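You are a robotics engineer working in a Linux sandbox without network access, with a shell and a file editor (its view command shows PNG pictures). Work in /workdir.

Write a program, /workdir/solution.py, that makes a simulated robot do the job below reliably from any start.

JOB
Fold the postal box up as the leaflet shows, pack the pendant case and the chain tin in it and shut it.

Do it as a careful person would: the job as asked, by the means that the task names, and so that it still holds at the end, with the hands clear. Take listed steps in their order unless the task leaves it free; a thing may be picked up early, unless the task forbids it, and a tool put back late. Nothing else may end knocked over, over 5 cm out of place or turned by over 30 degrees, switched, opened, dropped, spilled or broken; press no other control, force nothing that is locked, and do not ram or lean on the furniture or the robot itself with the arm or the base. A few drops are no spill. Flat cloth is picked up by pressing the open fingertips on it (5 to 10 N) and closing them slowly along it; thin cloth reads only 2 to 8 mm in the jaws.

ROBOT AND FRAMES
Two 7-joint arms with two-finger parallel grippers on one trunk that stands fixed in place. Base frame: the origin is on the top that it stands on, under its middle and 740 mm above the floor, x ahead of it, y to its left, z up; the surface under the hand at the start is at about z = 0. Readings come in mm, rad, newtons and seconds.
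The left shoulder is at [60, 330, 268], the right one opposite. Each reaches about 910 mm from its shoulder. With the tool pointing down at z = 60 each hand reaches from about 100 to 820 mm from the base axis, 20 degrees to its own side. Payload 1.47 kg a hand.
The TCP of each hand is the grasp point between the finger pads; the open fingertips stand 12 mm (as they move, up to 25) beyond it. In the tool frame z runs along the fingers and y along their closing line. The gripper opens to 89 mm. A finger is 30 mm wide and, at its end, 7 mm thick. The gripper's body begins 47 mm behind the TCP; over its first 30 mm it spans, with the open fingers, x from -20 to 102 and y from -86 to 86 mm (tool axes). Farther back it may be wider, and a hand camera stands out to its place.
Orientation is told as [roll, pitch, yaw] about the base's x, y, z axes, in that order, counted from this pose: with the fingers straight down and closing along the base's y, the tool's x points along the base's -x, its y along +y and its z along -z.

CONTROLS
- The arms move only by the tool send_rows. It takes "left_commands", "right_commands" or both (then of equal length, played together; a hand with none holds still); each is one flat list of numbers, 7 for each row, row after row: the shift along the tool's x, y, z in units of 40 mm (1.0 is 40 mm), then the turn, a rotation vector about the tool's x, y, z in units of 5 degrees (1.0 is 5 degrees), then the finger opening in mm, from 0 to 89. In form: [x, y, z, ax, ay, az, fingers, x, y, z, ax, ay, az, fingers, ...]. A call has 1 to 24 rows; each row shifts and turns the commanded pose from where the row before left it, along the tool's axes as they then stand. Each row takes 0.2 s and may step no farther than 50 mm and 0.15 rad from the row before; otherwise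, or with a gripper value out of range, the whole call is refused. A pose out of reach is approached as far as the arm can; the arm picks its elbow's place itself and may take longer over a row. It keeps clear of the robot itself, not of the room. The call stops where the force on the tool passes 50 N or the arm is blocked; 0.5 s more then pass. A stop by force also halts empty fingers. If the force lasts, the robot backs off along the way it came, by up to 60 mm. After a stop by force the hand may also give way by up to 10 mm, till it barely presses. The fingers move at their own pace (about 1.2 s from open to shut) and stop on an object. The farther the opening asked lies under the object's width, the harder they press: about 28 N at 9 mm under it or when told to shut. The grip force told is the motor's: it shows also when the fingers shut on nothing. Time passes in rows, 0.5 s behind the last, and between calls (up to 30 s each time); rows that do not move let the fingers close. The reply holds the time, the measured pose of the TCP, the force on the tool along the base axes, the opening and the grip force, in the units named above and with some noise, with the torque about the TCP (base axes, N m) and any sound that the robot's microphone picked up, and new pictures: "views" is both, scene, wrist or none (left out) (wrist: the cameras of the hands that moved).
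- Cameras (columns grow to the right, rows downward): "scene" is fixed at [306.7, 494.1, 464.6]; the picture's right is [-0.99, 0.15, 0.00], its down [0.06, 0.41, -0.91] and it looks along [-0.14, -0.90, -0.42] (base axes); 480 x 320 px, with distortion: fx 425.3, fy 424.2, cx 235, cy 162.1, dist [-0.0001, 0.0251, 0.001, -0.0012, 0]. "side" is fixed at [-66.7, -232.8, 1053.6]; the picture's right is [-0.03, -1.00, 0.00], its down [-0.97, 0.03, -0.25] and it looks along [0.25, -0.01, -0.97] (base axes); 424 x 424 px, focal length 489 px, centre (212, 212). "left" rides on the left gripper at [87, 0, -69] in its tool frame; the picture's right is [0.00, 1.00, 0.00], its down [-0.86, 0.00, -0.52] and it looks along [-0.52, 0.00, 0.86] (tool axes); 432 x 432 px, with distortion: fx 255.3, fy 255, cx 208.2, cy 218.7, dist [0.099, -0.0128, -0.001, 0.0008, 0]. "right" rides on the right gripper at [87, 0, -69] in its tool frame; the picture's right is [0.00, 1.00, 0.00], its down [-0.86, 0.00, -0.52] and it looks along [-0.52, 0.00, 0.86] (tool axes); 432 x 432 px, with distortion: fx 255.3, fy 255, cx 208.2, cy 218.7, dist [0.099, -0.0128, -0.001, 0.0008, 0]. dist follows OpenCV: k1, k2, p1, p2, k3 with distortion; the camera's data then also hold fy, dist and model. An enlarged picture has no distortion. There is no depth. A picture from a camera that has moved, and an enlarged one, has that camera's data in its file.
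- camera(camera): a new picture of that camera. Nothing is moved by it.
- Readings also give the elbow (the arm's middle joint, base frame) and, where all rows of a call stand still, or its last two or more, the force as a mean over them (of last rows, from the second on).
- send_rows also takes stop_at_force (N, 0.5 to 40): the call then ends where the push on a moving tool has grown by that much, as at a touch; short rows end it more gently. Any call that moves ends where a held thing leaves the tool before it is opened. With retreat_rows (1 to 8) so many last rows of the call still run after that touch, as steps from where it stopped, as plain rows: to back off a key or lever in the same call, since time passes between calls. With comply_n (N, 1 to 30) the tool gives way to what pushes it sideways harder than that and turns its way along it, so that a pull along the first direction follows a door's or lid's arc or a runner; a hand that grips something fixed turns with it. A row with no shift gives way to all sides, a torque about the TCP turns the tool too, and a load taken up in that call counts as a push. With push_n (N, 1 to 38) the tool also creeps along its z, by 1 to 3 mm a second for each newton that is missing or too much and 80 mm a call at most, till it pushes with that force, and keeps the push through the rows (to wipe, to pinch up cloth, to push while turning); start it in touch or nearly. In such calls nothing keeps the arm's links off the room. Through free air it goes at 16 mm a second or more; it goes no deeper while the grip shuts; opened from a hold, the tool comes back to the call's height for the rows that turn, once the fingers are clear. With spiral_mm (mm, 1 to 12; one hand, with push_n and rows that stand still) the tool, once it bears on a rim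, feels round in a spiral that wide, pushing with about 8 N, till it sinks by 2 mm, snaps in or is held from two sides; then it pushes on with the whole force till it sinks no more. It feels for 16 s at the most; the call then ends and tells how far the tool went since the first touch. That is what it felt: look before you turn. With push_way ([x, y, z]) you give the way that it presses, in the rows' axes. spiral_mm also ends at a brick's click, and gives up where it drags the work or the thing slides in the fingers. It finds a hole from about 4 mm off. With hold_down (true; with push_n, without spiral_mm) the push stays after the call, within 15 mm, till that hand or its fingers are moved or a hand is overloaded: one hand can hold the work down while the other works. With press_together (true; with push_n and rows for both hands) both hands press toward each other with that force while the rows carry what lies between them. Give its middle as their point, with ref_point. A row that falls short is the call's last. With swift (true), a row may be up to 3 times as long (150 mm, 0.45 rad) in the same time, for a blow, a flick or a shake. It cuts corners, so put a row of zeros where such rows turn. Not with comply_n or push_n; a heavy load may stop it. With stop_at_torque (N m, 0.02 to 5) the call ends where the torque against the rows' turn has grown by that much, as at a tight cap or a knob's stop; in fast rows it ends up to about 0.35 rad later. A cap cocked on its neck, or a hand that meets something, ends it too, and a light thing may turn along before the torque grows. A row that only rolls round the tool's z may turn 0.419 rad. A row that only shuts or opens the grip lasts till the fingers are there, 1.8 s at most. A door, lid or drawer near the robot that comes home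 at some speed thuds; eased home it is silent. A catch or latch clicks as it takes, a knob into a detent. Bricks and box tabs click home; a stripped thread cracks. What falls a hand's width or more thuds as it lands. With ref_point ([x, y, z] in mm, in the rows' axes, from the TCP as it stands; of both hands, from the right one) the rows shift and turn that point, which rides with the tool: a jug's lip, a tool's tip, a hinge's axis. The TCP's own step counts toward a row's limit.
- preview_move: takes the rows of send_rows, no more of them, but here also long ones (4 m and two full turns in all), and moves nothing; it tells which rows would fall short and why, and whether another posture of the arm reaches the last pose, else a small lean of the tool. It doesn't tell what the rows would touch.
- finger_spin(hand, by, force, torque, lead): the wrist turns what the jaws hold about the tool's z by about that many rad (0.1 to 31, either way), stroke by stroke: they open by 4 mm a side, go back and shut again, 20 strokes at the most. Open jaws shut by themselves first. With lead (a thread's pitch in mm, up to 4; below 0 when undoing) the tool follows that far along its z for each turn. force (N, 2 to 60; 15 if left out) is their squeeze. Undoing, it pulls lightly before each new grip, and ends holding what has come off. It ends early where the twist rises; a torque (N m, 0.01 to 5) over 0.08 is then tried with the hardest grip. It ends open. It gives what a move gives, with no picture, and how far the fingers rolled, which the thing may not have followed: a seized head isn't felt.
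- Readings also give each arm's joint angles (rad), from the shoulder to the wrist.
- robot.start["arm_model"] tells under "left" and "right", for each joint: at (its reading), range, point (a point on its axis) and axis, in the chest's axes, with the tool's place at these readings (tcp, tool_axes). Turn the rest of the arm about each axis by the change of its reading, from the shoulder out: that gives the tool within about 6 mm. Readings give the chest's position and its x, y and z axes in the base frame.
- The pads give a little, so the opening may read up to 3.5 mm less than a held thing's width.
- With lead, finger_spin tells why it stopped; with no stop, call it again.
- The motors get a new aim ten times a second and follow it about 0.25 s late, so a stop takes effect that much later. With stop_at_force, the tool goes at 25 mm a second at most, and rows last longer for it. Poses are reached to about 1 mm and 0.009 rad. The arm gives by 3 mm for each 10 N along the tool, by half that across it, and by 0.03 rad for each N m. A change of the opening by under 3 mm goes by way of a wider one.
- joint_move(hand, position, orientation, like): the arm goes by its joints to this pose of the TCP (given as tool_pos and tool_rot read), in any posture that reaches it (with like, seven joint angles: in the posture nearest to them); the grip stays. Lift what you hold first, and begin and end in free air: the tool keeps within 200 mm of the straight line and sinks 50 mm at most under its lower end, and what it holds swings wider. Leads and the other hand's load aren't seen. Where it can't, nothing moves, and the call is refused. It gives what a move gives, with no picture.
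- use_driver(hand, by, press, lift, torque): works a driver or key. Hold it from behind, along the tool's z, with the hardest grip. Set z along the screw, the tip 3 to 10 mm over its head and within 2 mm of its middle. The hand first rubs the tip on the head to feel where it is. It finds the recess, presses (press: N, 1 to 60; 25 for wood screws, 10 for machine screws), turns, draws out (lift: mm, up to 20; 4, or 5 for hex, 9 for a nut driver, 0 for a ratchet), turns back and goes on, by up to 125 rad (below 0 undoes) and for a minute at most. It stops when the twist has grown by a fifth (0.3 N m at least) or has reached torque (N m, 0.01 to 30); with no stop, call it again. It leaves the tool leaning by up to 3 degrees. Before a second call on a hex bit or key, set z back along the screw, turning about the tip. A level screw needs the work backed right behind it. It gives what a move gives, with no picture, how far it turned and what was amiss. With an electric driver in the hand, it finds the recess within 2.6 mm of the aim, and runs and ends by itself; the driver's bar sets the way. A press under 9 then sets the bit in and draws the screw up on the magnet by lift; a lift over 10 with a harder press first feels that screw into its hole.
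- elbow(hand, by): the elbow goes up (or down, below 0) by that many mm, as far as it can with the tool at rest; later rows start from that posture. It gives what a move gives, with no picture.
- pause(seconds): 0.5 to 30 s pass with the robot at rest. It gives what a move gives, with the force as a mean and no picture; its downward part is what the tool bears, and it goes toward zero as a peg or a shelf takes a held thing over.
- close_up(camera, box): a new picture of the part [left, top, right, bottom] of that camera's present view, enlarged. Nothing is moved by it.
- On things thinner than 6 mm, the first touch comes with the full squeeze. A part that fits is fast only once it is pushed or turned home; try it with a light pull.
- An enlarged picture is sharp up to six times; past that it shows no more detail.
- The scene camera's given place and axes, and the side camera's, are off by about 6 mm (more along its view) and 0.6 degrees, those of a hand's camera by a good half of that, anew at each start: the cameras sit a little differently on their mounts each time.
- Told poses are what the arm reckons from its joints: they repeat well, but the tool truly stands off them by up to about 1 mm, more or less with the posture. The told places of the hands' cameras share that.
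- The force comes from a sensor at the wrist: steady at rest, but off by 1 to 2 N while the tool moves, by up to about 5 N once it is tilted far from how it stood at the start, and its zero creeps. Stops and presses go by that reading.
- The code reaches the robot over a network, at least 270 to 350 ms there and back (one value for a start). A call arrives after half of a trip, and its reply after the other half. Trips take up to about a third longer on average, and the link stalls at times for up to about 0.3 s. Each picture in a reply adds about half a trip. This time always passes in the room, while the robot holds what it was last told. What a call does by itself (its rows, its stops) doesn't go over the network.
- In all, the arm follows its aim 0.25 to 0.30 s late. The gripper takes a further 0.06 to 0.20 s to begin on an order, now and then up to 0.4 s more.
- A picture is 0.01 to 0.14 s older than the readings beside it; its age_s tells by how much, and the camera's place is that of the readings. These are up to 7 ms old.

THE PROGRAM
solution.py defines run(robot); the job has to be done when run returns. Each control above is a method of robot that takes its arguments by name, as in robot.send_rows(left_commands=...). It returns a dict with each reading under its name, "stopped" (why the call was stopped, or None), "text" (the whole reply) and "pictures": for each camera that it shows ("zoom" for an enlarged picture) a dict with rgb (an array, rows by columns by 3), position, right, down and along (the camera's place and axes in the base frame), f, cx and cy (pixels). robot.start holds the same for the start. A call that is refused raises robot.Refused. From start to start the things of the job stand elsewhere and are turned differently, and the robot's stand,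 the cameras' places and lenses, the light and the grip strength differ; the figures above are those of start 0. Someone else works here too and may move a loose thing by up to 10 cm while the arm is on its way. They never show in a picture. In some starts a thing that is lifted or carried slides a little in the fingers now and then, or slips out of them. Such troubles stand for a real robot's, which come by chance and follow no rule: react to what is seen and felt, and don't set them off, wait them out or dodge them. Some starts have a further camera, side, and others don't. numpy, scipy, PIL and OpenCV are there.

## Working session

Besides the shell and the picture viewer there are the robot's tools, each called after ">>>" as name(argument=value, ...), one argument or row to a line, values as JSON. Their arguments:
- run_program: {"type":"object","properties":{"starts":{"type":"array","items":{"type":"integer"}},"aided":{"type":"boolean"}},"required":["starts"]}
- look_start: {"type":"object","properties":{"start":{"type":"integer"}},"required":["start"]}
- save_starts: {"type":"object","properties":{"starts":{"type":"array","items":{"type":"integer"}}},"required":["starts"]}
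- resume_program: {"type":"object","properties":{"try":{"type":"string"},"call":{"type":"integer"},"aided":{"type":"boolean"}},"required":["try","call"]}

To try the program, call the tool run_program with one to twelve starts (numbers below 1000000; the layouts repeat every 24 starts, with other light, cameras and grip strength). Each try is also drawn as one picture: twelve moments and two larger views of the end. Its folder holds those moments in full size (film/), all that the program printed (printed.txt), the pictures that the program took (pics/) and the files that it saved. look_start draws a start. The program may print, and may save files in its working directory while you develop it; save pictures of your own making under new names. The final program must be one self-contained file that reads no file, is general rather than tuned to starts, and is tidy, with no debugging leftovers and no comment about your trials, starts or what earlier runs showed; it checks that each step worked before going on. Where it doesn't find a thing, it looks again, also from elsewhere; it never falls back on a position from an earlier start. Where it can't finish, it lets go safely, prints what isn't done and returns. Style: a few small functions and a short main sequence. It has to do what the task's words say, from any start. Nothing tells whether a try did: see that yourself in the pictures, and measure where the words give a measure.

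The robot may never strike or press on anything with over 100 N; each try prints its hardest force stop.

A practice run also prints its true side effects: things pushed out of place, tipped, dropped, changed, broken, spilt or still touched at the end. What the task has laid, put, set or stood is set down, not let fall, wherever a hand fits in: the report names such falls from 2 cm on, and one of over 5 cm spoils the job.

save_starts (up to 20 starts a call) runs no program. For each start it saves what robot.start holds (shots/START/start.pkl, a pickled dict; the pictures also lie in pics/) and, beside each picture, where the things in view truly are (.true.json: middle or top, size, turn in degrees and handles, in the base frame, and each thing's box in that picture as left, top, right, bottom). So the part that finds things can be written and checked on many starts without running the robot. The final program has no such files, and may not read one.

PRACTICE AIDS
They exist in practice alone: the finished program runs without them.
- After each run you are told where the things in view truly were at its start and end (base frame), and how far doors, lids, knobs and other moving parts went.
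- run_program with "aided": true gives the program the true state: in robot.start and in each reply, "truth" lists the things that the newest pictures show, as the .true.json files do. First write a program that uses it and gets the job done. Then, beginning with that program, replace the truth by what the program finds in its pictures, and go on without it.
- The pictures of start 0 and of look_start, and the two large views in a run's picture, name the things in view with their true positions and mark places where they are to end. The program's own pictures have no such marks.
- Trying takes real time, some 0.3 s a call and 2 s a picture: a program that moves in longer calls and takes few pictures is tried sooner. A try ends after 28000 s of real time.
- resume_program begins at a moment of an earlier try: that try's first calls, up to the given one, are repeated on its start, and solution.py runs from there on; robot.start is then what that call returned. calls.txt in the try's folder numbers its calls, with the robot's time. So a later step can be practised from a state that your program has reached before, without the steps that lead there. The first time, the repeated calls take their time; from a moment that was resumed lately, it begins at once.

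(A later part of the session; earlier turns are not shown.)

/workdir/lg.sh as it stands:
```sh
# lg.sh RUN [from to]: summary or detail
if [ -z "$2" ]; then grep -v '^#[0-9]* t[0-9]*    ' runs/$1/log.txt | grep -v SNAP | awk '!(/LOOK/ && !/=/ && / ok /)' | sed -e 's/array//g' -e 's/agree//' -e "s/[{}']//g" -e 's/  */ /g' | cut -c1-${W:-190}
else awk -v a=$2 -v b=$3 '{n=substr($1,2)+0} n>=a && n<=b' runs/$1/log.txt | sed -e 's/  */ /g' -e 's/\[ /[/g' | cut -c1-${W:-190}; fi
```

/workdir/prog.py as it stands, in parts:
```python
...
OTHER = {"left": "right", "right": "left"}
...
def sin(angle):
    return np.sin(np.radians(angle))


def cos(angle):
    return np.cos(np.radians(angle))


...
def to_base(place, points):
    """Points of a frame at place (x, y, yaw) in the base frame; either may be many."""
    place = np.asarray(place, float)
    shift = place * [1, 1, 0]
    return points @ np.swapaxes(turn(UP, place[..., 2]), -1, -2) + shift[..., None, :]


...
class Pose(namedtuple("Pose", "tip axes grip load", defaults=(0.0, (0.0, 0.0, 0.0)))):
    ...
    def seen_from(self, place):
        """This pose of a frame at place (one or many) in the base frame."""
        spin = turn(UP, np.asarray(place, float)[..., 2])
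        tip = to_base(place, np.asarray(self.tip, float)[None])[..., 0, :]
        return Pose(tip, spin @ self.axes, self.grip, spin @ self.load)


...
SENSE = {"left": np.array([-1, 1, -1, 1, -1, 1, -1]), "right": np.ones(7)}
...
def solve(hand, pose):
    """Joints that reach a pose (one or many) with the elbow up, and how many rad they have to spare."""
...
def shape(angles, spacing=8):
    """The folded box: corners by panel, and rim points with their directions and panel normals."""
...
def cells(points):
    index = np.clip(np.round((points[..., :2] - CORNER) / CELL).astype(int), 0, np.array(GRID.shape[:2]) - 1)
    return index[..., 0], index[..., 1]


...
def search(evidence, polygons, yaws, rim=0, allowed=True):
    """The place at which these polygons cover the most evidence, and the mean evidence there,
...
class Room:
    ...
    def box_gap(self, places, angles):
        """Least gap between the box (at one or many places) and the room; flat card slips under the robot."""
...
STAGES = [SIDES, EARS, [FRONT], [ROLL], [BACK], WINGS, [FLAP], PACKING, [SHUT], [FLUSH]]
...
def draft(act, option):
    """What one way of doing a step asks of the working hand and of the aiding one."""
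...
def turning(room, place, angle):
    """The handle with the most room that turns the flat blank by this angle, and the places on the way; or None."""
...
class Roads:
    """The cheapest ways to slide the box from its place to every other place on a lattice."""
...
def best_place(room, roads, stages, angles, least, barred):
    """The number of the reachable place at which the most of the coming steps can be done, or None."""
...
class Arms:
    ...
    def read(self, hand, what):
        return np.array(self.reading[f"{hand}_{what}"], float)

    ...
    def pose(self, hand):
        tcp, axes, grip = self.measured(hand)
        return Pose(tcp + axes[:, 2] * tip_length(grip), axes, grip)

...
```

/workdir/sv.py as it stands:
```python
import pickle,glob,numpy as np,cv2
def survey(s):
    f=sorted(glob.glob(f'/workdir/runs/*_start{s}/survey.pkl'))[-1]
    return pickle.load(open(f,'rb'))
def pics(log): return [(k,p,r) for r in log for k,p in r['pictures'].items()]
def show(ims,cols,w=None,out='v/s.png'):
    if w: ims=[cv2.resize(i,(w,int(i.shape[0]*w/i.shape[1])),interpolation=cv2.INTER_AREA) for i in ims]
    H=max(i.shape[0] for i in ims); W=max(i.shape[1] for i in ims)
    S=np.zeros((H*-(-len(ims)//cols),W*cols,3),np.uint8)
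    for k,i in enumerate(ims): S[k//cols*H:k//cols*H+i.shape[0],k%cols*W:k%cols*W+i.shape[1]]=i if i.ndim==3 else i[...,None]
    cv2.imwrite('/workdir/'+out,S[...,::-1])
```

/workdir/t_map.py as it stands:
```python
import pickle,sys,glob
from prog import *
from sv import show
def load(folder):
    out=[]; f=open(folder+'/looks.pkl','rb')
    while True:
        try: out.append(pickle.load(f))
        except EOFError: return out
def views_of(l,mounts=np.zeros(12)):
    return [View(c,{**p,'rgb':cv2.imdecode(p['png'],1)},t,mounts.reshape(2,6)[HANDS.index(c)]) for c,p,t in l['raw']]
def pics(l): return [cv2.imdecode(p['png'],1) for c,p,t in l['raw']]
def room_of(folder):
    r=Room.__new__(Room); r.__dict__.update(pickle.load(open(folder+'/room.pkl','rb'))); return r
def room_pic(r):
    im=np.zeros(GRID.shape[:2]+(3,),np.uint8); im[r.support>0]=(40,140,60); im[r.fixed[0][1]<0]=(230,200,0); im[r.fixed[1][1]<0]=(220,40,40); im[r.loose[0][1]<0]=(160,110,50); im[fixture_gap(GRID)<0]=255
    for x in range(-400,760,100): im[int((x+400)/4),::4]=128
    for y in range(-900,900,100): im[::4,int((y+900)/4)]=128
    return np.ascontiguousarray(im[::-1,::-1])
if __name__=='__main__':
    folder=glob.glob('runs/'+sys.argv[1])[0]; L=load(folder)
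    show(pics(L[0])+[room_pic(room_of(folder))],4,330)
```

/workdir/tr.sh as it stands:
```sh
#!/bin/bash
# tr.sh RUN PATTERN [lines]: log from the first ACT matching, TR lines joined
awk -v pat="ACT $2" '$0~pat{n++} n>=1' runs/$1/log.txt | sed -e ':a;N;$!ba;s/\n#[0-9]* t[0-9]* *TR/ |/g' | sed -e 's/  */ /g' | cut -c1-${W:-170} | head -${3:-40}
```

```bash
cd /workdir; for s in 124 125 129; do echo == $s; W=130 ./tr.sh 048_start$s fold_flap 22 | cut -d' ' -f1,3-; done
```

```text
== 124
#417 ACT fold_flap {} right {'lean': 32, 'toward': 0, 'distance': 80, 'camera': 0}
#418 se l [ -0.2 85. 119. ] F[ 0.1 1.2 -0.9] g0.0 e0 
#419 se l [ 0.4 175. 19.4] F[-0. 0.9 -0.6] g0.0 e1 
#420 se l [ 0.1 176.3 10.1] F[-0.9 0.1 20.2] g0.0 e9 
#421 se l [ 0.1 176.3 9.8] F[ 0.3 -2.7 31.6] g0.0 e14 
#422 se l [ 0.1 176.3 9.8] F[ 0.3 -2.7 31.5] g0.0 e14 r [ -3.2 322.2 116.3] F[-1.4 -0.1 0. ] g0.0 e3 q3=0.6 
#423 se l [ 0. 176.4 9.8] F[ 0.2 -2.4 31.5] g0.0 e14 r [ -3. 321.6 10.9] F[-1.6 -0.1 0. ] g0.0 e3 q3=0.5 
#424 se l [ 0. 176.4 9.8] F[ 0.2 -2.5 31.4] g0.0 e14 r [ -3.1 323.3 -0.2] F[-1.7 2.4 4.7] g0.0 e4 q3=0.5 
#425 se l [ 0. 176.4 9.8] F[ 0.2 -2.5 31.6] g0.0 e14 r [ -4. 315.1 0. ] F[-3.2 13.5 3.8] g0.0 e7 q3=0.5 
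#426 se l [ 0. 176.4 9.8] F[ 0.3 -2.7 31.5] g0.0 e14 r [ -4. 315.1 -0.1] F[-1.8 11.5 2.5] g0.0 e6 q3=0.5 
#427 se l [ 0. 176.4 9.8] F[ 0.3 -2.8 31.5] g0.0 e14 r [ -4.1 305.5 27.4] F[-1.1 9.2 2.5] g0.0 e5 q3=0.5 
#428 se l [ 0. 176.4 9.8] F[ 0.3 -2.7 31.5] g0.0 e14 r [ -3.2 321.5 16. ] F[-1.2 -0. -0.2] g0.0 e4 q3=0.5 
#429 se l [ 0. 176.4 9.8] F[ 0.4 -2.6 31.9] g0.0 e14 r [ -2.8 274.2 27.3] F[-0.9 2.6 1. ] g0.0 e4 q3=0.5 
#430 se l [ 0. 176.4 9.8] F[ 0.2 -2.5 31.9] g0.0 e14 r [ -3.6 307.5 116.6] F[-1.8 0.1 -0.5] g0.0 e4 q3=0.6 
#431 se l [ -0.1 84.5 119.3] F[ 0.8 1.5 -0.8] g0.0 e0 
#432 jo r [-321.6 587.2 249.8] F[-1.5 -0.3 -0.7] g0.0 e447 
#433 jo l [ -0. 84.4 249.4] F[ 0.4 1.2 -0.9] g0.0 e131 
#434 jo l [ 0.3 36.2 149.5] F[-0.2 0.3 0.2] g0.0 e93 
#434 ACT level {} left {'lean': 20, 'toward': 135, 'across': 0, 'camera': -180}
#435 se l [ 0.2 36.1 149.7] F[-0.2 0.3 0.1] g0.0 e0 
#436 se l [-0.2 36.2 53. ] F[-0.2 0.3 0.5] g0.0 e1 
#437 se l [ 0.2 35.6 9.8] F[-0.4 0.3 0.1] g0.0 e1 
== 125
#393 ACT fold_flap {} left {'lean': 20, 'toward': 0, 'distance': 80, 'camera': 0}
#394 se r [ 0.3 95.6 126.8] F[ 0.2 -0.5 -1.2] g0.0 e1 
#395 se r [ 0.6 176.2 16.5] F[ 0.1 0.1 -0.2] g0.0 e1 q3=-0.3 
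#396 se r [ 0.2 175.2 7.2] F[-0.4 -4.4 24. ] g0.0 e25 q3=-0.3 
#397 se r [ 0.2 175.1 7.2] F[-1.4 -6.7 32. ] g0.0 e34 q3=-0.3 
#398 se l [ -0.3 322.4 115.6] F[ 0.4 -0.2 -0.4] g0.0 e1 r [ 0.1 175.3 7.2] F[-1.6 -6.9 32.2] g0.0 e34 q3=-0.3 
#399 se l [ -0.1 322.1 10. ] F[ 0.6 -0. 0. ] g0.0 e0 r [ 0.1 175.3 7.2] F[-1.6 -6.9 32.2] g0.0 e34 q3=-0.3 
#400 se l [ -1.1 321.5 -0.2] F[-0.7 -0.8 5.4] g0.0 e2 r [ 0.1 175.3 7.2] F[-1.4 -6.5 32. ] g0.0 e34 q3=-0.3 
#401 se l [ -0.9 311.1 -0.2] F[-0.1 3.6 6.1] g0.0 e4 r [ 0.1 175.4 7.2] F[-1.3 -6.7 32.1] g0.0 e34 q3=-0.3 
#402 se l [ -1.8 308.7 -0.2] F[1.2 3.6 5.8] g0.0 e4 r [ 0.1 175.4 7.2] F[-1.3 -6.8 32.3] g0.0 e34 q3=-0.3 
#403 se l [ -3.5 305.3 -0.2] F[0.1 3.1 4.3] g0.0 e3 r [ 0.1 175.4 7.2] F[-1.3 -6.7 32.2] g0.0 e34 q3=-0.3 
#404 se l [ -3.3 304.7 -0.4] F[-1. 8.5 4.8] g0.0 e5 r [ 0.1 175.4 7.2] F[-1.2 -6.8 32.2] g0.0 e34 q3=-0.3 
#405 se l [ 0.3 319.9 3.9] F[0.7 0.2 0. ] g0.0 e1 r [ 0.1 175.4 7.2] F[-1.3 -6.9 32.3] g0.0 e34 q3=-0.3 
#406 se l [ 0.3 271.9 26.7] F[ 0.5 0.1 -0.1] g0.0 e1 r [ 0.1 175.5 7.2] F[-1.3 -6.8 32.2] g0.0 e34 q3=-0.3 
#407 se l [ -0.1 306.5 115.7] F[ 0.1 0.4 -0.3] g0.0 e1 r [ 0.1 175.5 7.2] F[-1. -6.3 32.1] g0.0 e34 q3=-0.3 
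#408 se r [ -0.5 94.3 125.6] F[ 0. 0. -1.] g0.0 e1 
#409 jo l [ -0.3 306.9 245.1] F[ 0.6 0.4 -0.1] g0.0 e130 
#410 jo r [-127.3 -413.6 249.7] F[-0.5 0.6 -0.3] g0.0 e524 
#411 jo l [ -0.1 35.7 149.7] F[ 0.8 0.3 -0.1] g0.0 e282 
#411 ACT level {} left {'lean': 20, 'toward': 45, 'across': 0, 'camera': -135}
#412 se l [ 0.1 35.7 149.8] F[ 0.8 -0.2 -0.4] g0.0 e0 
#413 se l [-0.2 36.5 53. ] F[ 1.3 -0.3 -0.3] g0.0 e0 
== 129
#402 ACT fold_flap {} left {'lean': 22, 'toward': 45, 'distance': 80, 'camera': 0}
#403 se r [ 16. 99.6 127.5] F[ 0.1 0.3 -0.3] g0.0 e0 
#404 se r [ -0.2 175.8 16.2] F[ 0.2 -0.1 -0.1] g0.0 e0 
#405 se r [ -0.2 175.4 6.5] F[-0.8 -2.4 22.4] g0.0 e20 
#406 se r [ -0.2 175.5 6.5] F[ 0.5 -4.1 31.9] g0.0 e28 
#407 se l [ -0.7 321.8 115.5] F[ 0.5 -0.3 -0.5] g0.0 e1 r [ -0.2 175.5 6.5] F[ 0.2 -4.5 32.1] g0.0 e28 
#408 se l [ 0. 322.4 10.2] F[ 0.7 -0.2 -0.2] g0.0 e1 r [ -0.2 175.5 6.5] F[ 0.3 -4. 31.8] g0.0 e28 
#409 se l [ -1.4 321.4 -0.6] F[-1.3 -1.3 5.2] g0.0 e2 r [ -0.2 175.6 6.5] F[ 0.2 -3.8 32. ] g0.0 e28 
#410 se l [ -1.2 311.2 -0.8] F[0.8 2.3 3.9] g0.0 e2 r [ -0.2 175.6 6.5] F[ 0.3 -3.8 32.1] g0.0 e28 
#411 se l [ -1.5 309. -0.7] F[0.7 2.4 4.1] g0.0 e3 r [ -0.2 175.6 6.5] F[ 0.3 -3.9 31.9] g0.0 e28 
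#412 se l [ -2.3 305.5 -0.9] F[0.7 2.2 4. ] g0.0 e2 r [ -0.2 175.6 6.5] F[ 0.5 -4.2 32.2] g0.0 e28 
#413 se l [ -2.2 304.6 -0.8] F[1.4 5. 5.3] g0.0 e3 r [ -0.2 175.6 6.5] F[ 0.5 -4. 31.9] g0.0 e28 
#414 se l [ -0.4 320.3 2.7] F[ 0.6 -0.3 -0.5] g0.0 e1 r [ -0.2 175.6 6.5] F[ 0.6 -3.8 31.9] g0.0 e28 
#415 se l [ -0.4 271.4 25.9] F[ 0.7 -0.4 -0.5] g0.0 e0 r [ -0.2 175.7 6.5] F[ 0.7 -3.7 32. ] g0.0 e28 
#416 se l [ -0.2 306.7 114.5] F[ 0.4 -0.2 -0.8] g0.0 e1 r [ -0.2 175.7 6.5] F[ 0.6 -3.3 31.9] g0.0 e28 
#417 se r [ 15.1 99.2 126.8] F[ 0.1 0.3 -0.5] g0.0 e1 
#418 jo l [ -0.8 306.6 244.3] F[ 0.3 -0. -0.2] g0.0 e129 
#419 jo r [ 15.2 99.2 186.4] F[-0.2 0.3 -0.4] g0.0 e59 
#420 jo r [ -0.1 35.8 150.2] F[-0.1 0.6 -0.4] g0.0 e57 
#420 ACT level {} right {'lean': 12, 'toward': 90, 'across': 0, 'camera': -180}
#421 se r [ -0.1 35.9 150.1] F[-0.1 0.3 -0.5] g0.0 e0 
#422 se r [ 0.5 36.4 48.5] F[-0. -0.1 -0.7] g0.0 e1 
```

```bash
cd /workdir; W=150 ./lg.sh 048_start133 | awk '/roll_front/{n++} n>=1' | head -40; cat > t_sl.py <<'E'
import re,glob,numpy as np
for f in sorted(glob.glob('runs/048_*/log.txt')):
    L=open(f).read().splitlines(); out=[]; last=None; cur=None
    for i,l in enumerate(L):
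        m=re.search(r'LOOK \d+ ok \[([^\]]*)\] err \[([^\]]*)\]',l)
        if m:
            p=np.array(m[1].split(),float); e=np.nan_to_num(np.array(m[2].split(),float))
            if cur:
                a=np.radians(p[2]); d=p-last; out.append(f"{cur}:{d[0]*np.cos(a)+d[1]*np.sin(a):.0f},{-d[0]*np.sin(a)+d[1]*np.cos(a):.0f},{d[2]:.0f}"); cur=None
            last=p
        m=re.search(r"ACT fold_(wing|flap).*'lean': (\d+), 'toward': (-?\d+), 'distance': (\d+)",l)
        if m: cur=f"{m[1][0]}({m[2]},{m[3]},{m[4]})"
    print(f[14:17],*out)
E
python3 t_sl.py
```

```text
#293 t592 ACT roll_front left lean: 35, camera: 0, flip: 180
#321 t646 LOOK 2 ok [ 257.5 -348.4 166.7] err [-1.9 0.8 -1.1] 106 2 fw=87/90 wt=80/95 iw=90/84
#325 t655 ACT raise_back right lean: 22, toward: -45, distance: 62, camera: 0, flip: 180
#340 t685 !! Upset the fingers do not hold what they should
#344 t688 LOOK 2 ok [ 252.2 -338.4 167.5] err [ 1.1 0.3 -0. ] 112 2 bw=2/-0 lid=16/19
#348 t695 ACT raise_back right lean: 22, toward: -45, distance: 62, camera: -90, flip: 180
#375 t747 LOOK 2 ok [ 252.5 -335.3 167. ] err [ 0.7 -1. -0. ] 164 2 bw=29/28 lid=13/14
#380 t779 ACT slide right pose: ([-86.5, 0. , 30. ]), places: ([ 172.6, -414.2, 37. ])
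#396 t815 ACT fold_wing side: 1 left lean: 32, toward: 0, distance: 110, camera: 0
#416 t865 ACT level left lean: 12, toward: 90, across: 0, camera: -180
#423 t873 LOOK 2 ok [170.4 106.8 204.3] err [ 0.4 -1.1 -0.2] 131 3 rw=97/97
#427 t881 ACT fold_wing side: -1 left lean: 25, toward: 85, distance: 128, camera: 90
#430 t890 !! Upset stopped in row 5 (right hand): the force on the tool passed its limit at 56 N (the readings are from after the stop); the commanded
#433 t896 ACT level left lean: 12, toward: 90, across: 0, camera: -180
#440 t905 LOOK 2 ok [170.7 106.9 204.4] err [ 0. -1.1 -0.1] 176 4 lw=0/nan
#444 t913 ACT fold_wing side: -1 left lean: 25, toward: 85, distance: 128, camera: -90
#447 t921 !! Upset stopped in row 5 (right hand): the force on the tool passed its limit at 56 N (the readings are from after the stop); the commanded
#450 t928 ACT level left lean: 12, toward: 90, across: 0, camera: -180
#457 t936 LOOK 2 ok [170.6 107.2 204.3] err [ 0.1 -1.4 -0.2] 87 3 lw=40/nan
#462 t946 ACT fold_wing side: -1 left lean: 25, toward: 85, distance: 128, camera: 130
#465 t955 !! Upset stopped in row 5 (right hand): the force on the tool passed its limit at 55 N (the readings are from after the stop); the commanded
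#471 t961 END [ 171.1 106. -155.4] flap: 0.4, right wing: 97.2, left wing: 0.3, lid: 7.7, right back ear: 83.9, back wall: 24.2, left back ear: 83.5, 
120 w(25,85,128):-3,-3,-0 w(20,0,110):-0,-4,0 f(25,-85,80):-0,-2,-1 f(25,-85,80):0,-1,0
124 w(22,45,128):-2,-3,-1 w(25,-85,128):2,-1,0 f(32,0,80):1,1,0
125 w(25,85,128):1,-1,-0 w(22,45,110):-1,-3,-1 f(20,0,80):-1,-9,0
126 w(22,-45,128):2,1,1 w(22,45,128):2,0,0 f(22,-45,80):0,0,-0 f(22,-45,80):-1,-17,-0 f(22,-45,80):0,1,0 f(22,-45,80):-1,-16,-1
128 w(22,45,110):-0,-2,-0 w(22,-45,110):1,-0,0 f(22,45,80):0,2,0
129 w(22,45,128):-0,1,0 w(25,85,128):-1,0,-0 f(22,45,80):-3,-8,-1
130 w(25,85,128):1,-2,-0 w(20,0,110):2,-3,0 f(0,0,100):0,2,0
131 w(25,-85,128):1,1,-0 w(22,45,128):-1,2,-1 f(22,-45,80):0,1,0
133 w(32,0,110):1,-1,0 w(25,85,128):0,-1,0 w(25,85,128):-1,-0,0
141
```

```bash
cd /workdir; W=140 ./lg.sh 048_start133 427 431; W=140 ./lg.sh 048_start133 326 340 | cut -d' ' -f1,3- | sed 's/se l \[[^]]*\] F\[[^]]*\] g0.0 e[0-9]*//'; grep -n STOP runs/048_start133/log.txt | head -1 | cut -c1-200;  grep -B4 STOP runs/048_start129/log.txt | sed 's/  */ /g' | cut -c1-200 | head; grep -h -B1 '!!' runs/048_start131/log.txt | sed 's/  */ /g' | cut -c1-200
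```

```text
#427 t881 LOOK 2 ok [171.4 106.1 204.4] err [-0.3 0.1 -0.2] agree 80 2 
#427 t881 ACT fold_wing {'side': -1} left {'lean': 25, 'toward': 85, 'distance': 128, 'camera': 90}
#428 t883 se r [48.2 154.9 162.5] F[0. -0.2 0.1] g0.0 e0 
#429 t887 se r [45.7 201.8 17.5] F[0.4 -1.4 1.1] g0.0 e0 q3=-0.9 
#430 t890 se r [45.3 203. 8.4] F[2.1 -1.1 6.4] g0.0 e9 q3=-1.0 STOP stopped in row 5 (right hand): the force on the tool passed its limit at
#430 t890 !! Upset stopped in row 5 (right hand): the force on the tool passed its limit at 56 N (the readings are from after the stop); the
#431 t892 se r [46.5 203.8 115.5] F[0.1 -1.5 0.5] g0.0 e2 q3=-0.3 
#326  
#327  
#328  
#329  
#330  r [0. 292.3 119.2] F[-0. -0.3 0.2] g30.0 e1 
#331  r [0. 291.3 13.7] F[0.2 -0.6 0.1] g30.0 e0 
#332  r [1.1 291. 1.7] F[0. -0.5 0.5] g30.0 e1 
#333  r [0.5 282.6 -0.9] F[0.1 6.5 0.1] g31.1 e5 
#334  r [0.4 282.4 -1.3] F[0.8 9. 1.1] g31.6 e7 
#335 se r [-0.7 282.6 13.6] F[-0.3 -0.4 0.3] g30.0 e132 STOP stopped in row 3 (right hand): the held thing left the tool; the commanded
#336  r [3.3 228. 133.9] F[0. -0.5 0. ] g30.0 e1 
#337  r [1.1 288.3 129.9] F[0.1 -0.5 0. ] g30.0 e2 
#338  r [1.4 293.4 11.5] F[0.3 -1.6 0.4] g30.0 e2 
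#339  r [0.6 216.5 147.8] F[0.1 2.7 4.1] g30.5 e3 
#340  r [0.7 216. 147.8] F[0.8 1.2 3.4] g0.0 e2 
#340 !! Upset the fingers do not hold what they should
88:#95 t190    se r [-161.8  -34.3   -0.6] F[ 0.2 -0.4  0.1] g0.0 e2 STOP stopped in row 4 (right hand): the force on the tool passed its limit at 50 N (the readings are from after the 
#447 t928 LOOK 2 ok [329. 104.8 720.3] err [-0.4 0.7 0.2] agree 173 31 
#447 t928 ACT set_down {} right {'spot': (-38, 2), 'floor': 3.0, 'width': 49, 'lean': 20, 'camera': 180}
#448 t930 se r [-38.2 2.4 84.8] F[ 0.1 -0. -1. ] g48.4 e1 
#449 t932 se r [-37.9 2.1 34. ] F[ 0.5 0.1 -1.3] g48.4 e0 
#450 t934 se r [-38.1 2.4 13.5] F[-0.1 0.5 -0.3] g48.4 e8 STOP stopped in row 7 (right hand): the force on the tool changed by as much as was asked; the commanded pose now l 
--
#470 t967 LOOK 2 ok [328.8 105.1 720.1] err [-0.6 0.9 -0. ] agree 49 0 
#470 t967 ACT set_down {} left {'spot': (38, 2), 'floor': 3.0, 'width': 54, 'lean': 0, 'camera': 180}
#471 t969 se l [38.5 2.6 84.7] F[ 0.7 -0.4 -0.6] g54.0 e1 
#472 t970 se l [38.1 2.6 28.8] F[ 0.5 -0.3 -0.7] g54.0 e1 
#266 t588 se r [ 8.3 11.8 120.9] F[ 0.1 -0.3 -1. ] g0.0 e10 
#266 t588 !! Upset the arm falls short
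--
#271 t595 se r [ 11.7 -1. 123.4] F[ 0.1 -0. -1. ] g0.0 e17 
#271 t595 !! Upset the arm falls short
--
#276 t602 jo r [ 11.3 -1.7 118.1] F[ 0.2 0.2 -1. ] g0.0 e16 STOP stopped (left hand): the arm was blocked (arm near the other arm); the commanded pose is now the measured one 
#276 t602 !! Upset stopped (left hand): the arm was blocked (arm near the other arm); the commanded pose is now the measured one
```

```bash
cd /workdir; cat > t_q3.py <<'E'
import re,glob,ast
from prog import *
import prog
rows=[]
for f in sorted(glob.glob('runs/04[78]_*/log.txt')):
    L=open(f).read().splitlines(); place=None
    for i,l in enumerate(L):
        m=re.search(r'LOOK \d+ ok \[([^\]]*)\]',l)
        if m: place=np.array(m[1].split(),float)
        m=re.search(r"ACT (fold_\w+|raise_\w+|roll_front|shut_lid) (\{.*?\}) (\w+) (\{.*\})",l)
        if m:
            act=partial(getattr(prog,m[1]),**ast.literal_eval(m[2])); d=draft(act,ast.literal_eval(m[4])); hand=m[3]
            q3={'l':0,'r':0}; stop=''
            for k in L[i+1:]:
                if 'LOOK' in k or ' jo ' in k or '!!' in k: break
                for h,v in re.findall(r' ([lr]) \[[^\]]*\] F\[[^\]]*\] g[\d.]+ e\d+ q3=(-?[\d.]+)',k): q3[h]=max(q3[h],abs(float(v)))
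                s=re.search(r'\((\w)\w+ hand\): the force on the tool passed',k)
                if s: stop=s[1]
            for role,h,t in zip('wa',(hand,OTHER[hand]),d.tracks):
                Q=np.array([solve(h,p.seen_from(place))[0]*SENSE[h] for p in t])
                rows.append((q3[h[0]],f[5:8]+f[14:17].strip('/'),m[1],role,Q[:,5].min(),Q[:,3].max(),Q[:,1].min(),abs(Q[:,4]).max(),abs(Q[:,6]).max(),'STOP' if stop==h[0] else ''))
for r in sorted(rows,reverse=True):
    if r[0]>=.5 or r[-1]: print(*[f'{x:.2f}' if isinstance(x,float) else x for x in r])
A=np.array([(r[0],r[4],r[5]) for r in rows])
for lo,hi in((0,.35),(.35,.45),(.45,.55),(.55,.7),(.7,3)):
    s=(A[:,1]>=lo)&(A[:,1]<hi); print('q6',lo,s.sum(),(A[s,0]>0).sum(),(A[s,0]>=.5).sum())
for lo,hi in((0,2.4),(2.4,2.6),(2.6,2.7),(2.7,2.8),(2.8,2.9),(2.9,4)):
    s=(A[:,2]>=lo)&(A[:,2]<hi); print('q4',lo,s.sum(),(A[s,0]>0).sum(),(A[s,0]>=.5).sum())
E
OMP_NUM_THREADS=1 python3 t_q3.py; W=150 ./lg.sh 048_start133 88 95;  W=150 ./lg.sh 048_start131 258 290 | cut -d' ' -f1,3-
```

```text
1.50 048120 raise_front w 0.36 2.91 -0.55 1.59 2.19 
1.30 048128 raise_front a 0.35 2.31 0.15 1.45 1.58 
1.00 048133 fold_wing a 0.40 3.03 -0.58 1.23 2.26 STOP
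1.00 048133 fold_wing a 0.39 3.03 -0.59 1.24 1.56 STOP
1.00 048133 fold_wing a 0.39 3.03 -0.59 1.24 2.28 STOP
1.00 04769 shut_lid w 0.36 3.03 -0.67 1.32 1.13 
0.90 048129 shut_lid w 0.37 2.87 -0.43 1.35 1.06 
0.80 048133 raise_front w 0.34 2.15 0.25 1.39 2.50 
0.80 048131 raise_front w 0.33 2.20 0.21 1.43 2.50 
0.80 048130 shut_lid w 0.37 2.90 -0.46 1.33 1.08 
0.80 048125 shut_lid w 0.48 3.00 -0.70 1.06 1.18 
0.80 048125 shut_lid w 0.42 2.99 -0.66 1.17 1.15 
0.80 04769 raise_front w 0.32 2.19 0.22 1.44 2.51 
0.80 04762 raise_front w 0.40 2.76 -0.35 1.54 2.20 
0.70 048129 shut_lid w 0.40 2.87 -0.48 1.24 1.09 
0.70 048129 shut_lid w 0.40 2.86 -0.47 1.24 1.09 
0.70 048129 shut_lid w 0.40 2.86 -0.47 1.25 1.09 
0.70 048128 shut_lid w 0.46 2.96 -0.64 1.09 1.16 
0.70 048125 shut_lid w 0.49 3.01 -0.71 1.03 1.18 
0.70 048125 shut_lid w 0.49 3.01 -0.71 1.04 1.18 
0.70 048125 shut_lid w 0.47 3.00 -0.69 1.08 1.17 
0.70 048124 raise_front w 0.42 2.20 0.19 1.32 2.36 
0.70 048120 shut_lid w 0.39 2.83 -0.39 1.30 1.06 
0.60 048129 shut_lid w 0.37 2.87 -0.43 1.35 1.06 
0.60 048129 raise_back w 0.55 2.99 -0.92 0.57 1.23 
0.60 048124 fold_flap w 0.69 1.89 0.41 0.00 2.77 
0.60 04760 raise_front w 0.39 2.25 0.15 1.38 2.40 
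0.60 04750 raise_back w 0.39 2.99 -0.74 1.01 1.08 
0.60 04743 roll_front w 0.34 3.01 -0.78 1.04 0.77 
0.50 048130 raise_back w 0.60 2.76 -0.83 0.48 1.23 
0.50 048128 raise_back w 0.60 2.84 -0.94 0.46 1.26 
0.50 048126 raise_back w 0.60 2.84 -0.96 0.45 1.27 
0.50 048126 fold_flap a 0.65 2.94 -0.39 0.64 2.19 
0.50 048125 raise_back w 0.54 2.99 -0.90 0.60 1.22 
0.50 048120 raise_back w 0.45 2.89 -0.62 0.85 1.10 
0.50 048120 fold_wing a 0.43 2.80 -0.37 1.12 2.13 
0.50 04769 raise_back w 0.60 2.91 -1.07 0.43 1.29 
0.50 04769 fold_flap a 0.63 2.99 -0.50 0.70 1.49 
0.50 04762 raise_back w 0.49 2.96 -0.76 0.74 1.15 
0.50 04762 fold_wing a 0.43 2.80 -0.36 1.13 2.14 
0.50 04761 raise_back w 0.40 2.98 -0.72 0.97 1.09 
0.50 04761 raise_back w 0.40 2.97 -0.71 0.99 1.09 
0.50 04751 raise_back w 0.56 2.88 -0.83 0.55 1.21 
0.50 04749 roll_front w 0.42 3.04 -0.71 0.44 1.15 
0 048133 fold_side w 0.36 3.04 -0.72 0.00 2.77 STOP
0 048129 shut_lid a 0.39 2.77 -0.33 1.41 2.01 STOP
0 04769 fold_side a 0.61 3.00 -0.75 1.17 2.71 STOP
0 04769 fold_side a 0.61 3.00 -0.75 1.17 0.96 STOP
0 04761 raise_back a 0.56 2.93 -0.61 0.92 2.63 STOP
q6 0 28 9 4
q6 0.35 179 36 23
q6 0.45 79 11 8
q6 0.55 101 24 9
q6 0.7 87 2 0
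q4 0 161 15 7
q4 2.4 67 6 0
q4 2.6 30 4 0
q4 2.7 33 6 2
q4 2.8 50 15 13
q4 2.9 133 36 22
#88 t178 LOOK 2 ok [256.5 1.9 72.2] err [1.1 0.5 -0.1] agree 111 10 
#88 t178 ACT fold_side {'side': -1} right {'lean': 20, 'toward': 0, 'distance': 108, 'camera': 0, 'along': -35}
#89 t180 se l [21.4 -35.2 114.6] F[0.3 -0.5 0.3] g0.0 e0 
#90 t182 se l [21.7 -34.8 16.2] F[0.3 -0.2 -0.1] g0.0 e0 
#91 t184 se l [21.1 -35. 7.7] F[2.8 0.2 25.8] g0.0 e13 
#92 t185 se l [21.1 -35. 7.7] F[4.5 0.4 32.8] g0.0 e17 
#93 t186 se l [21. -35.1 7.7] F[4.3 0.3 32.6] g0.0 e17 r [-161.1 -35. 115.1] F[0.5 -0.3 0.2] g0.0 e0 
#94 t188 se l [21. -35. 7.7] F[4. 0.1 32.6] g0.0 e17 r [-161.3 -35.2 10.5] F[0.5 -0.3 0.7] g0.0 e1 
#95 t190 se r [-161.8 -34.3 -0.6] F[0.2 -0.4 0.1] g0.0 e2 STOP stopped in row 4 (right hand): the force on the tool passed its limit at 50 N (the read
#95 t190 !! Upset stopped in row 4 (right hand): the force on the tool passed its limit at 50 N (the readings are from after the stop); the commanded 
#258 se l [-79. -188.4 115.5] F[0.3 -0.2 -0.2] g44.9 e1 
#260 LOOK 2 ok [199.3 207.7 654.8] err [0.6 2.1 -0.2] agree 130 3 
#260 SNAP ['back wall']
#261 se l [85.3 -0.8 114.1] F[0.4 0.1 -0.4] g29.9 e1 
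#262 jo l [-193.6 189.1 249.3] F[0.4 -0.1 0. ] g29.9 e364 
#263 jo l [-0.1 291.8 118.7] F[0.6 0.3 0. ] g29.9 e258 
#264 REFUSED joint_move it found no way there; nothing moved
#265 se r [73.7 20.4 164.4] F[-0.3 0.1 -0.6] g0.0 e1 
#266 se r [8.3 11.8 120.9] F[0.1 -0.3 -1. ] g0.0 e10 
#266 !! Upset the arm falls short
#268 LOOK 2 ok [197.2 209.9 654.4] err [-2.3 1.1 -0.6] agree 134 1 
#268 SNAP ['back wall']
#269 jo l [0. 291.7 118.7] F[0.5 0.3 -0.4] g29.9 e1 
#270 REFUSED joint_move it found no way there; nothing moved
#271 se r [11.7 -1. 123.4] F[0.1 -0. -1. ] g0.0 e17 
#271 !! Upset the arm falls short
#273 LOOK 2 ok [198. 208.6 654.7] err [-0.8 1.3 -0.3] agree 126 1 
#273 SNAP ['back wall']
#274 REFUSED joint_move it found no way there; nothing moved
#275 se l [-0.1 291.5 118.5] F[0.4 0.4 -0.3] g29.9 e0 
#276 jo r [11.3 -1.7 118.1] F[0.2 0.2 -1. ] g0.0 e16 STOP stopped (left hand): the arm was blocked (arm near the other arm); the commanded pose i
#276 !! Upset stopped (left hand): the arm was blocked (arm near the other arm); the commanded pose is now the measured one
#278 LOOK 2 ok [197.1 210.3 654.3] err [-2.7 1.2 -0.7] agree 134 7 
#278 SNAP ['back wall']
#279 jo r [86.1 -0.2 114.6] F[-0.3 -0.1 -0.4] g0.0 e74 
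#280 jo l [-192.1 187.1 249.3] F[-0. -0.1 -0.2] g29.9 e258 
#282 LOOK 2 ok [197. 207.7 654.8] err [-0.4 0. -0.2] agree 210 1 
#282 ACT slide {} right {'pose': array([86.5, 0. , 30. ]), 'places': array([-12.1, 27.7, 7. ])}
#283 se r [86.7 -0.6 114.9] F[-0.4 -0.1 -0.4] g45.2 e1 
#284 se r [86.4 0.3 65.4] F[-0.4 -0.1 -0.4] g45.2 e1 
#285 se r [86. -0.2 30.8] F[-0.5 -0.2 -0.2] g45.2 e1 
#286 se r [86.5 -0.3 29.8] F[-0.4 -0.1 -0.4] g2.7 e0 
#287 se r [74.2 38.4 29.6] F[-0.4 -0.1 -0.5] g2.7 e1 
#288 se r [74.4 38.2 31.6] F[-0.3 0.3 -0.5] g44.9 e1 
#289 se r [74.4 38.3 115. ] F[-0.4 -0.1 -0.7] g44.9 e1 
```

```bash
cd /workdir; cat > t_nr.py <<'E'
from t_map import *
import prog,time
np.set_printoptions(precision=0,suppress=True,linewidth=200)
ims=[]
for f in ('048_start141','047_start69'):
    folder='runs/'+f; room=room_of(folder); snap=sorted(glob.glob(folder+'/snap*.pkl'),key=lambda s:int(s.split('snap')[1][:-4]))[0]
    d=pickle.load(open(snap,'rb')); place=d['sight']['place']; print(f,place,d['sight']['board'],'gap',room.box_gap(place,{}))
    im=room_pic(room)[::-1,::-1].copy()
    for P in shape({})[0]: cv2.polylines(im,[np.stack(cells(to_base(place,P))[::-1],-1).astype(np.int32)],True,(255,255,255),1)
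    ims.append(cv2.resize(np.ascontiguousarray(im[::-1,::-1][40:230,80:330]),None,fx=3,fy=3,interpolation=0))
    for a in (8,-8,15,-15,22,-22,30,-30,37,-37,45,-45):
        w=turning(room,place,a)
        if w: 
            R=Roads(room,w[1][-1],{},3); g=best_place(room,R,STAGES[:1],{},3,()); print('  turn',a,w[0].hand,w[0].pose.tip,w[1][-1],'reachable',np.isfinite(R.cost).sum(),None if g is None else R.places[g])
    R=Roads(room,place,{},3); print('  reachable',np.isfinite(R.cost).sum())
cv2.imwrite('v/s.png',np.hstack(ims)[...,::-1])
E
OMP_NUM_THREADS=1 python3 t_nr.py; W=150 ./lg.sh 047_start69 | head -12
```

```text
048_start141 [ 71. 163. -71.] [ 204. -116.  165.] gap 9.313708498984761
  reachable 262
047_start69 [ 70. 167. -71.] [ 204. -128.  165.] gap 62.0
  turn 8 right [140. 202.   0.] [ 65. 178. -63.] reachable 279 None
  turn -8 left [-140.  202.    1.] [ 73. 155. -79.] reachable 221 None
  turn 15 right [140. 202.   0.] [ 60. 187. -56.] reachable 346 [230. 417. -56.]
  turn -15 left [-140.  202.    1.] [ 75. 145. -86.] reachable 179 [125. 175. -86.]
  turn 22 right [140. 202.   0.] [ 53. 195. -49.] reachable 397 [123. 115. -49.]
  turn -22 left [-86. 281.   0.] [ 62. 146. -93.] reachable 175 None
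  turn 30 right [140. 202.   0.] [ 45. 204. -41.] reachable 466 [165. 174. -41.]
  turn 37 right [140. 202.   0.] [ 37. 210. -34.] reachable 514 [157. 190. -34.]
  reachable 257
#13 t21 SPOT (pendant case, ([220., -76., 81.]), [215.0, -76.0, 19.0], -15.0) (chain tin, ([ 192., -160., 0.]), [191.0, -167.0, 18.0], -15.0) last [ 1
#18 t58 ACT nudge right pose: ([140.5, 202. , 0. ]), places: ([-44.4, -10.5, 30. ])
#31 t116 ACT drag right pose: ([65., 0., 3.]), places: ([71.6, 40.3, -0. ])
#43 t137 ACT drag right pose: ([65., 0., 3.]), places: ([66.4, 27.6, -0. ])
#54 t155 ACT drag right pose: ([65., 0., 3.]), places: ([23.3, 2.6, 0. ])
#67 t182 ACT fold_side side: 1 right lean: 25, toward: 85, distance: 130, camera: 0, along: 0
#87 t224 LOOK 2 ok [159.3 165.2 -32.8] err [ 0.3 0.7 -0.1] 199 32 rs=91/92 rfe=-33/-33 rbe=-32/-33
#91 t236 ACT slide left pose: ([86.5, 0. , 30. ]), places: ([ 68.2, 43.6, 120.2])
#106 t265 ACT fold_side side: -1 right lean: 32, toward: 0, distance: 130, camera: 90, along: -35
#108 t269 !! Upset stopped in row 5 (left hand): the force on the tool passed its limit at 50 N (the readings are from after the stop); the commanded 
#112 t272 LOOK 2 ok [240.9 165.9 87.4] err [ 0.9 -0.1 -0. ] 182 4 ls=0/0 lfe=0/0 lbe=0/0
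#116 t281 ACT fold_side side: -1 right lean: 32, toward: 0, distance: 130, camera: -90, along: -35
```

View /workdir/v/s.png

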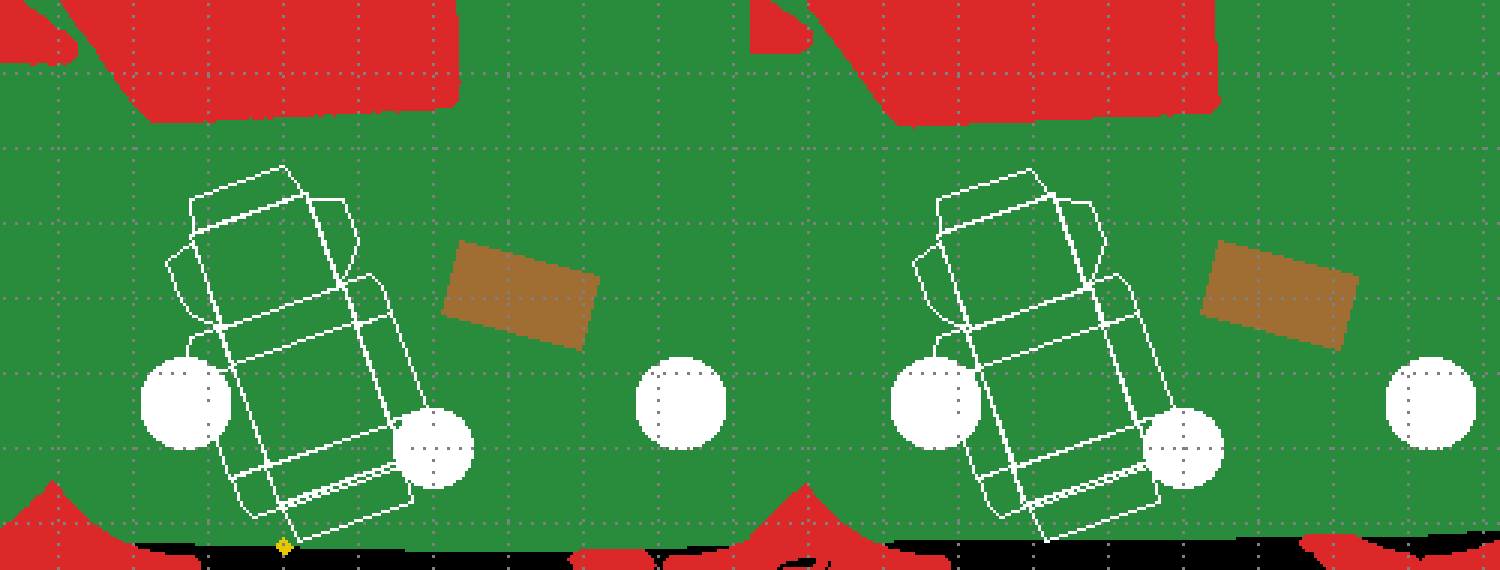

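```bash
cd /workdir; cat > t_su.py <<'E'
import re,glob,ast,numpy as np
R={}
for f in sorted(glob.glob('runs/04[78]_*/log.txt')):
    L=open(f).read().splitlines()
    for i,l in enumerate(L):
        m=re.search(r"ACT fold_(side|wing|flap) (\{.*?\}) (\w+)",l)
        if m:
            side=ast.literal_eval(m[2]).get('side'); out=np.array([side,0,0]) if side else np.array([0,1,0]); zero=None; c={'side':86.5,'wing':82,'flap':255.7}[m[1]]
            for k in L[i+1:]:
                if 'LOOK' in k or ' jo ' in k or '!!' in k: break
                g=re.search(r' '+m[3][0]+r' \[([^\]]*)\] F\[([^\]]*)\]',k)
                if g:
                    p,F=np.array(g[1].split(),float),np.array(g[2].split(),float)
                    if 8<p[2]<12 and zero is None: zero=F
                    if 23<p[2]<30 and abs(p@out-c-15.5)<12: R.setdefault(m[1],[]).append(round(float((F-zero)@out),1)); break
for k,v in R.items(): print(k,sorted(v))
E
python3 t_su.py; grep -h 'LOOK.* ok.* [lr]w=' runs/048_*/log.txt | sed 's/.*agree//' | tr '\n' ';' | cut -c1-900
```

```text
 141 2 lw=102/96; 154 22 rw=90/95; 180 2 rw=100/96; 93 0 lw=90/97; 141 16 rw=100/97; 173 15 lw=91/96; 90 2 lw=99/96; 54 0 rw=90/93; 95 23 flap=0/44 lw=110/96; 271 38 flap=0/44 lw=110/96; 74 21 flap=0/43 lw=113/96; 84 26 flap=0/44 lw=114/96; 72 18 flap=0/44 lw=114/96; 139 0 lw=90/95; 126 0 rw=100/96; 244 1 lw=90/96; 207 1 rw=100/96; 183 53 bw=63/nan lid=26/50 flap=19/-24 rw=104/92; 121 3 lw=90/95; 93 3 rw=90/96; 140 8 lw=90/96; 157 8 rw=100/96; 131 3 rw=97/97; 176 4 lw=0/nan; 87 3 lw=40/nan;Traceback (most recent call last):
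  File "/workdir/t_su.py", line 15, in <module>
    if 23<p[2]<30 and abs(p@out-c-15.5)<12: R.setdefault(m[1],[]).append(round(float((F-zero)@out),1)); break
                                                                                      ~^~~~~
TypeError: unsupported operand type(s) for -: 'float' and 'NoneType'
```

```bash
cd /workdir; sed -i 's/if 23<p\[2\]<30 and/if zero is not None and 23<p[2]<30 and/; s/if 8<p\[2\]<12 and/if 7<p[2]<14 and/' t_su.py; python3 t_su.py
```

```text
side [2.3, 2.6, 2.7, 2.8, 3.0, 3.0, 3.1, 3.1, 3.1, 3.3, 3.4, 3.4, 3.6, 3.6, 4.0, 4.0, 4.2, 4.3, 4.3, 4.4, 4.4, 4.4, 4.6, 4.6, 4.7, 4.9, 5.0, 5.0, 5.0, 5.0, 5.2, 5.2, 5.2, 5.3, 5.4, 5.4, 5.7, 5.8]
wing [2.5, 2.6, 2.7, 2.7, 2.8, 3.0, 3.0, 3.0, 3.0, 3.1, 3.1, 3.1, 3.2, 3.2, 3.2, 3.3, 3.4, 3.5, 3.6, 3.6, 3.7, 3.9, 4.0, 4.2, 4.2, 4.5, 4.5, 4.6]
flap [-0.2, 0.1, 2.7, 3.1, 3.2, 4.0, 4.1, 4.1, 4.2, 4.4]
```

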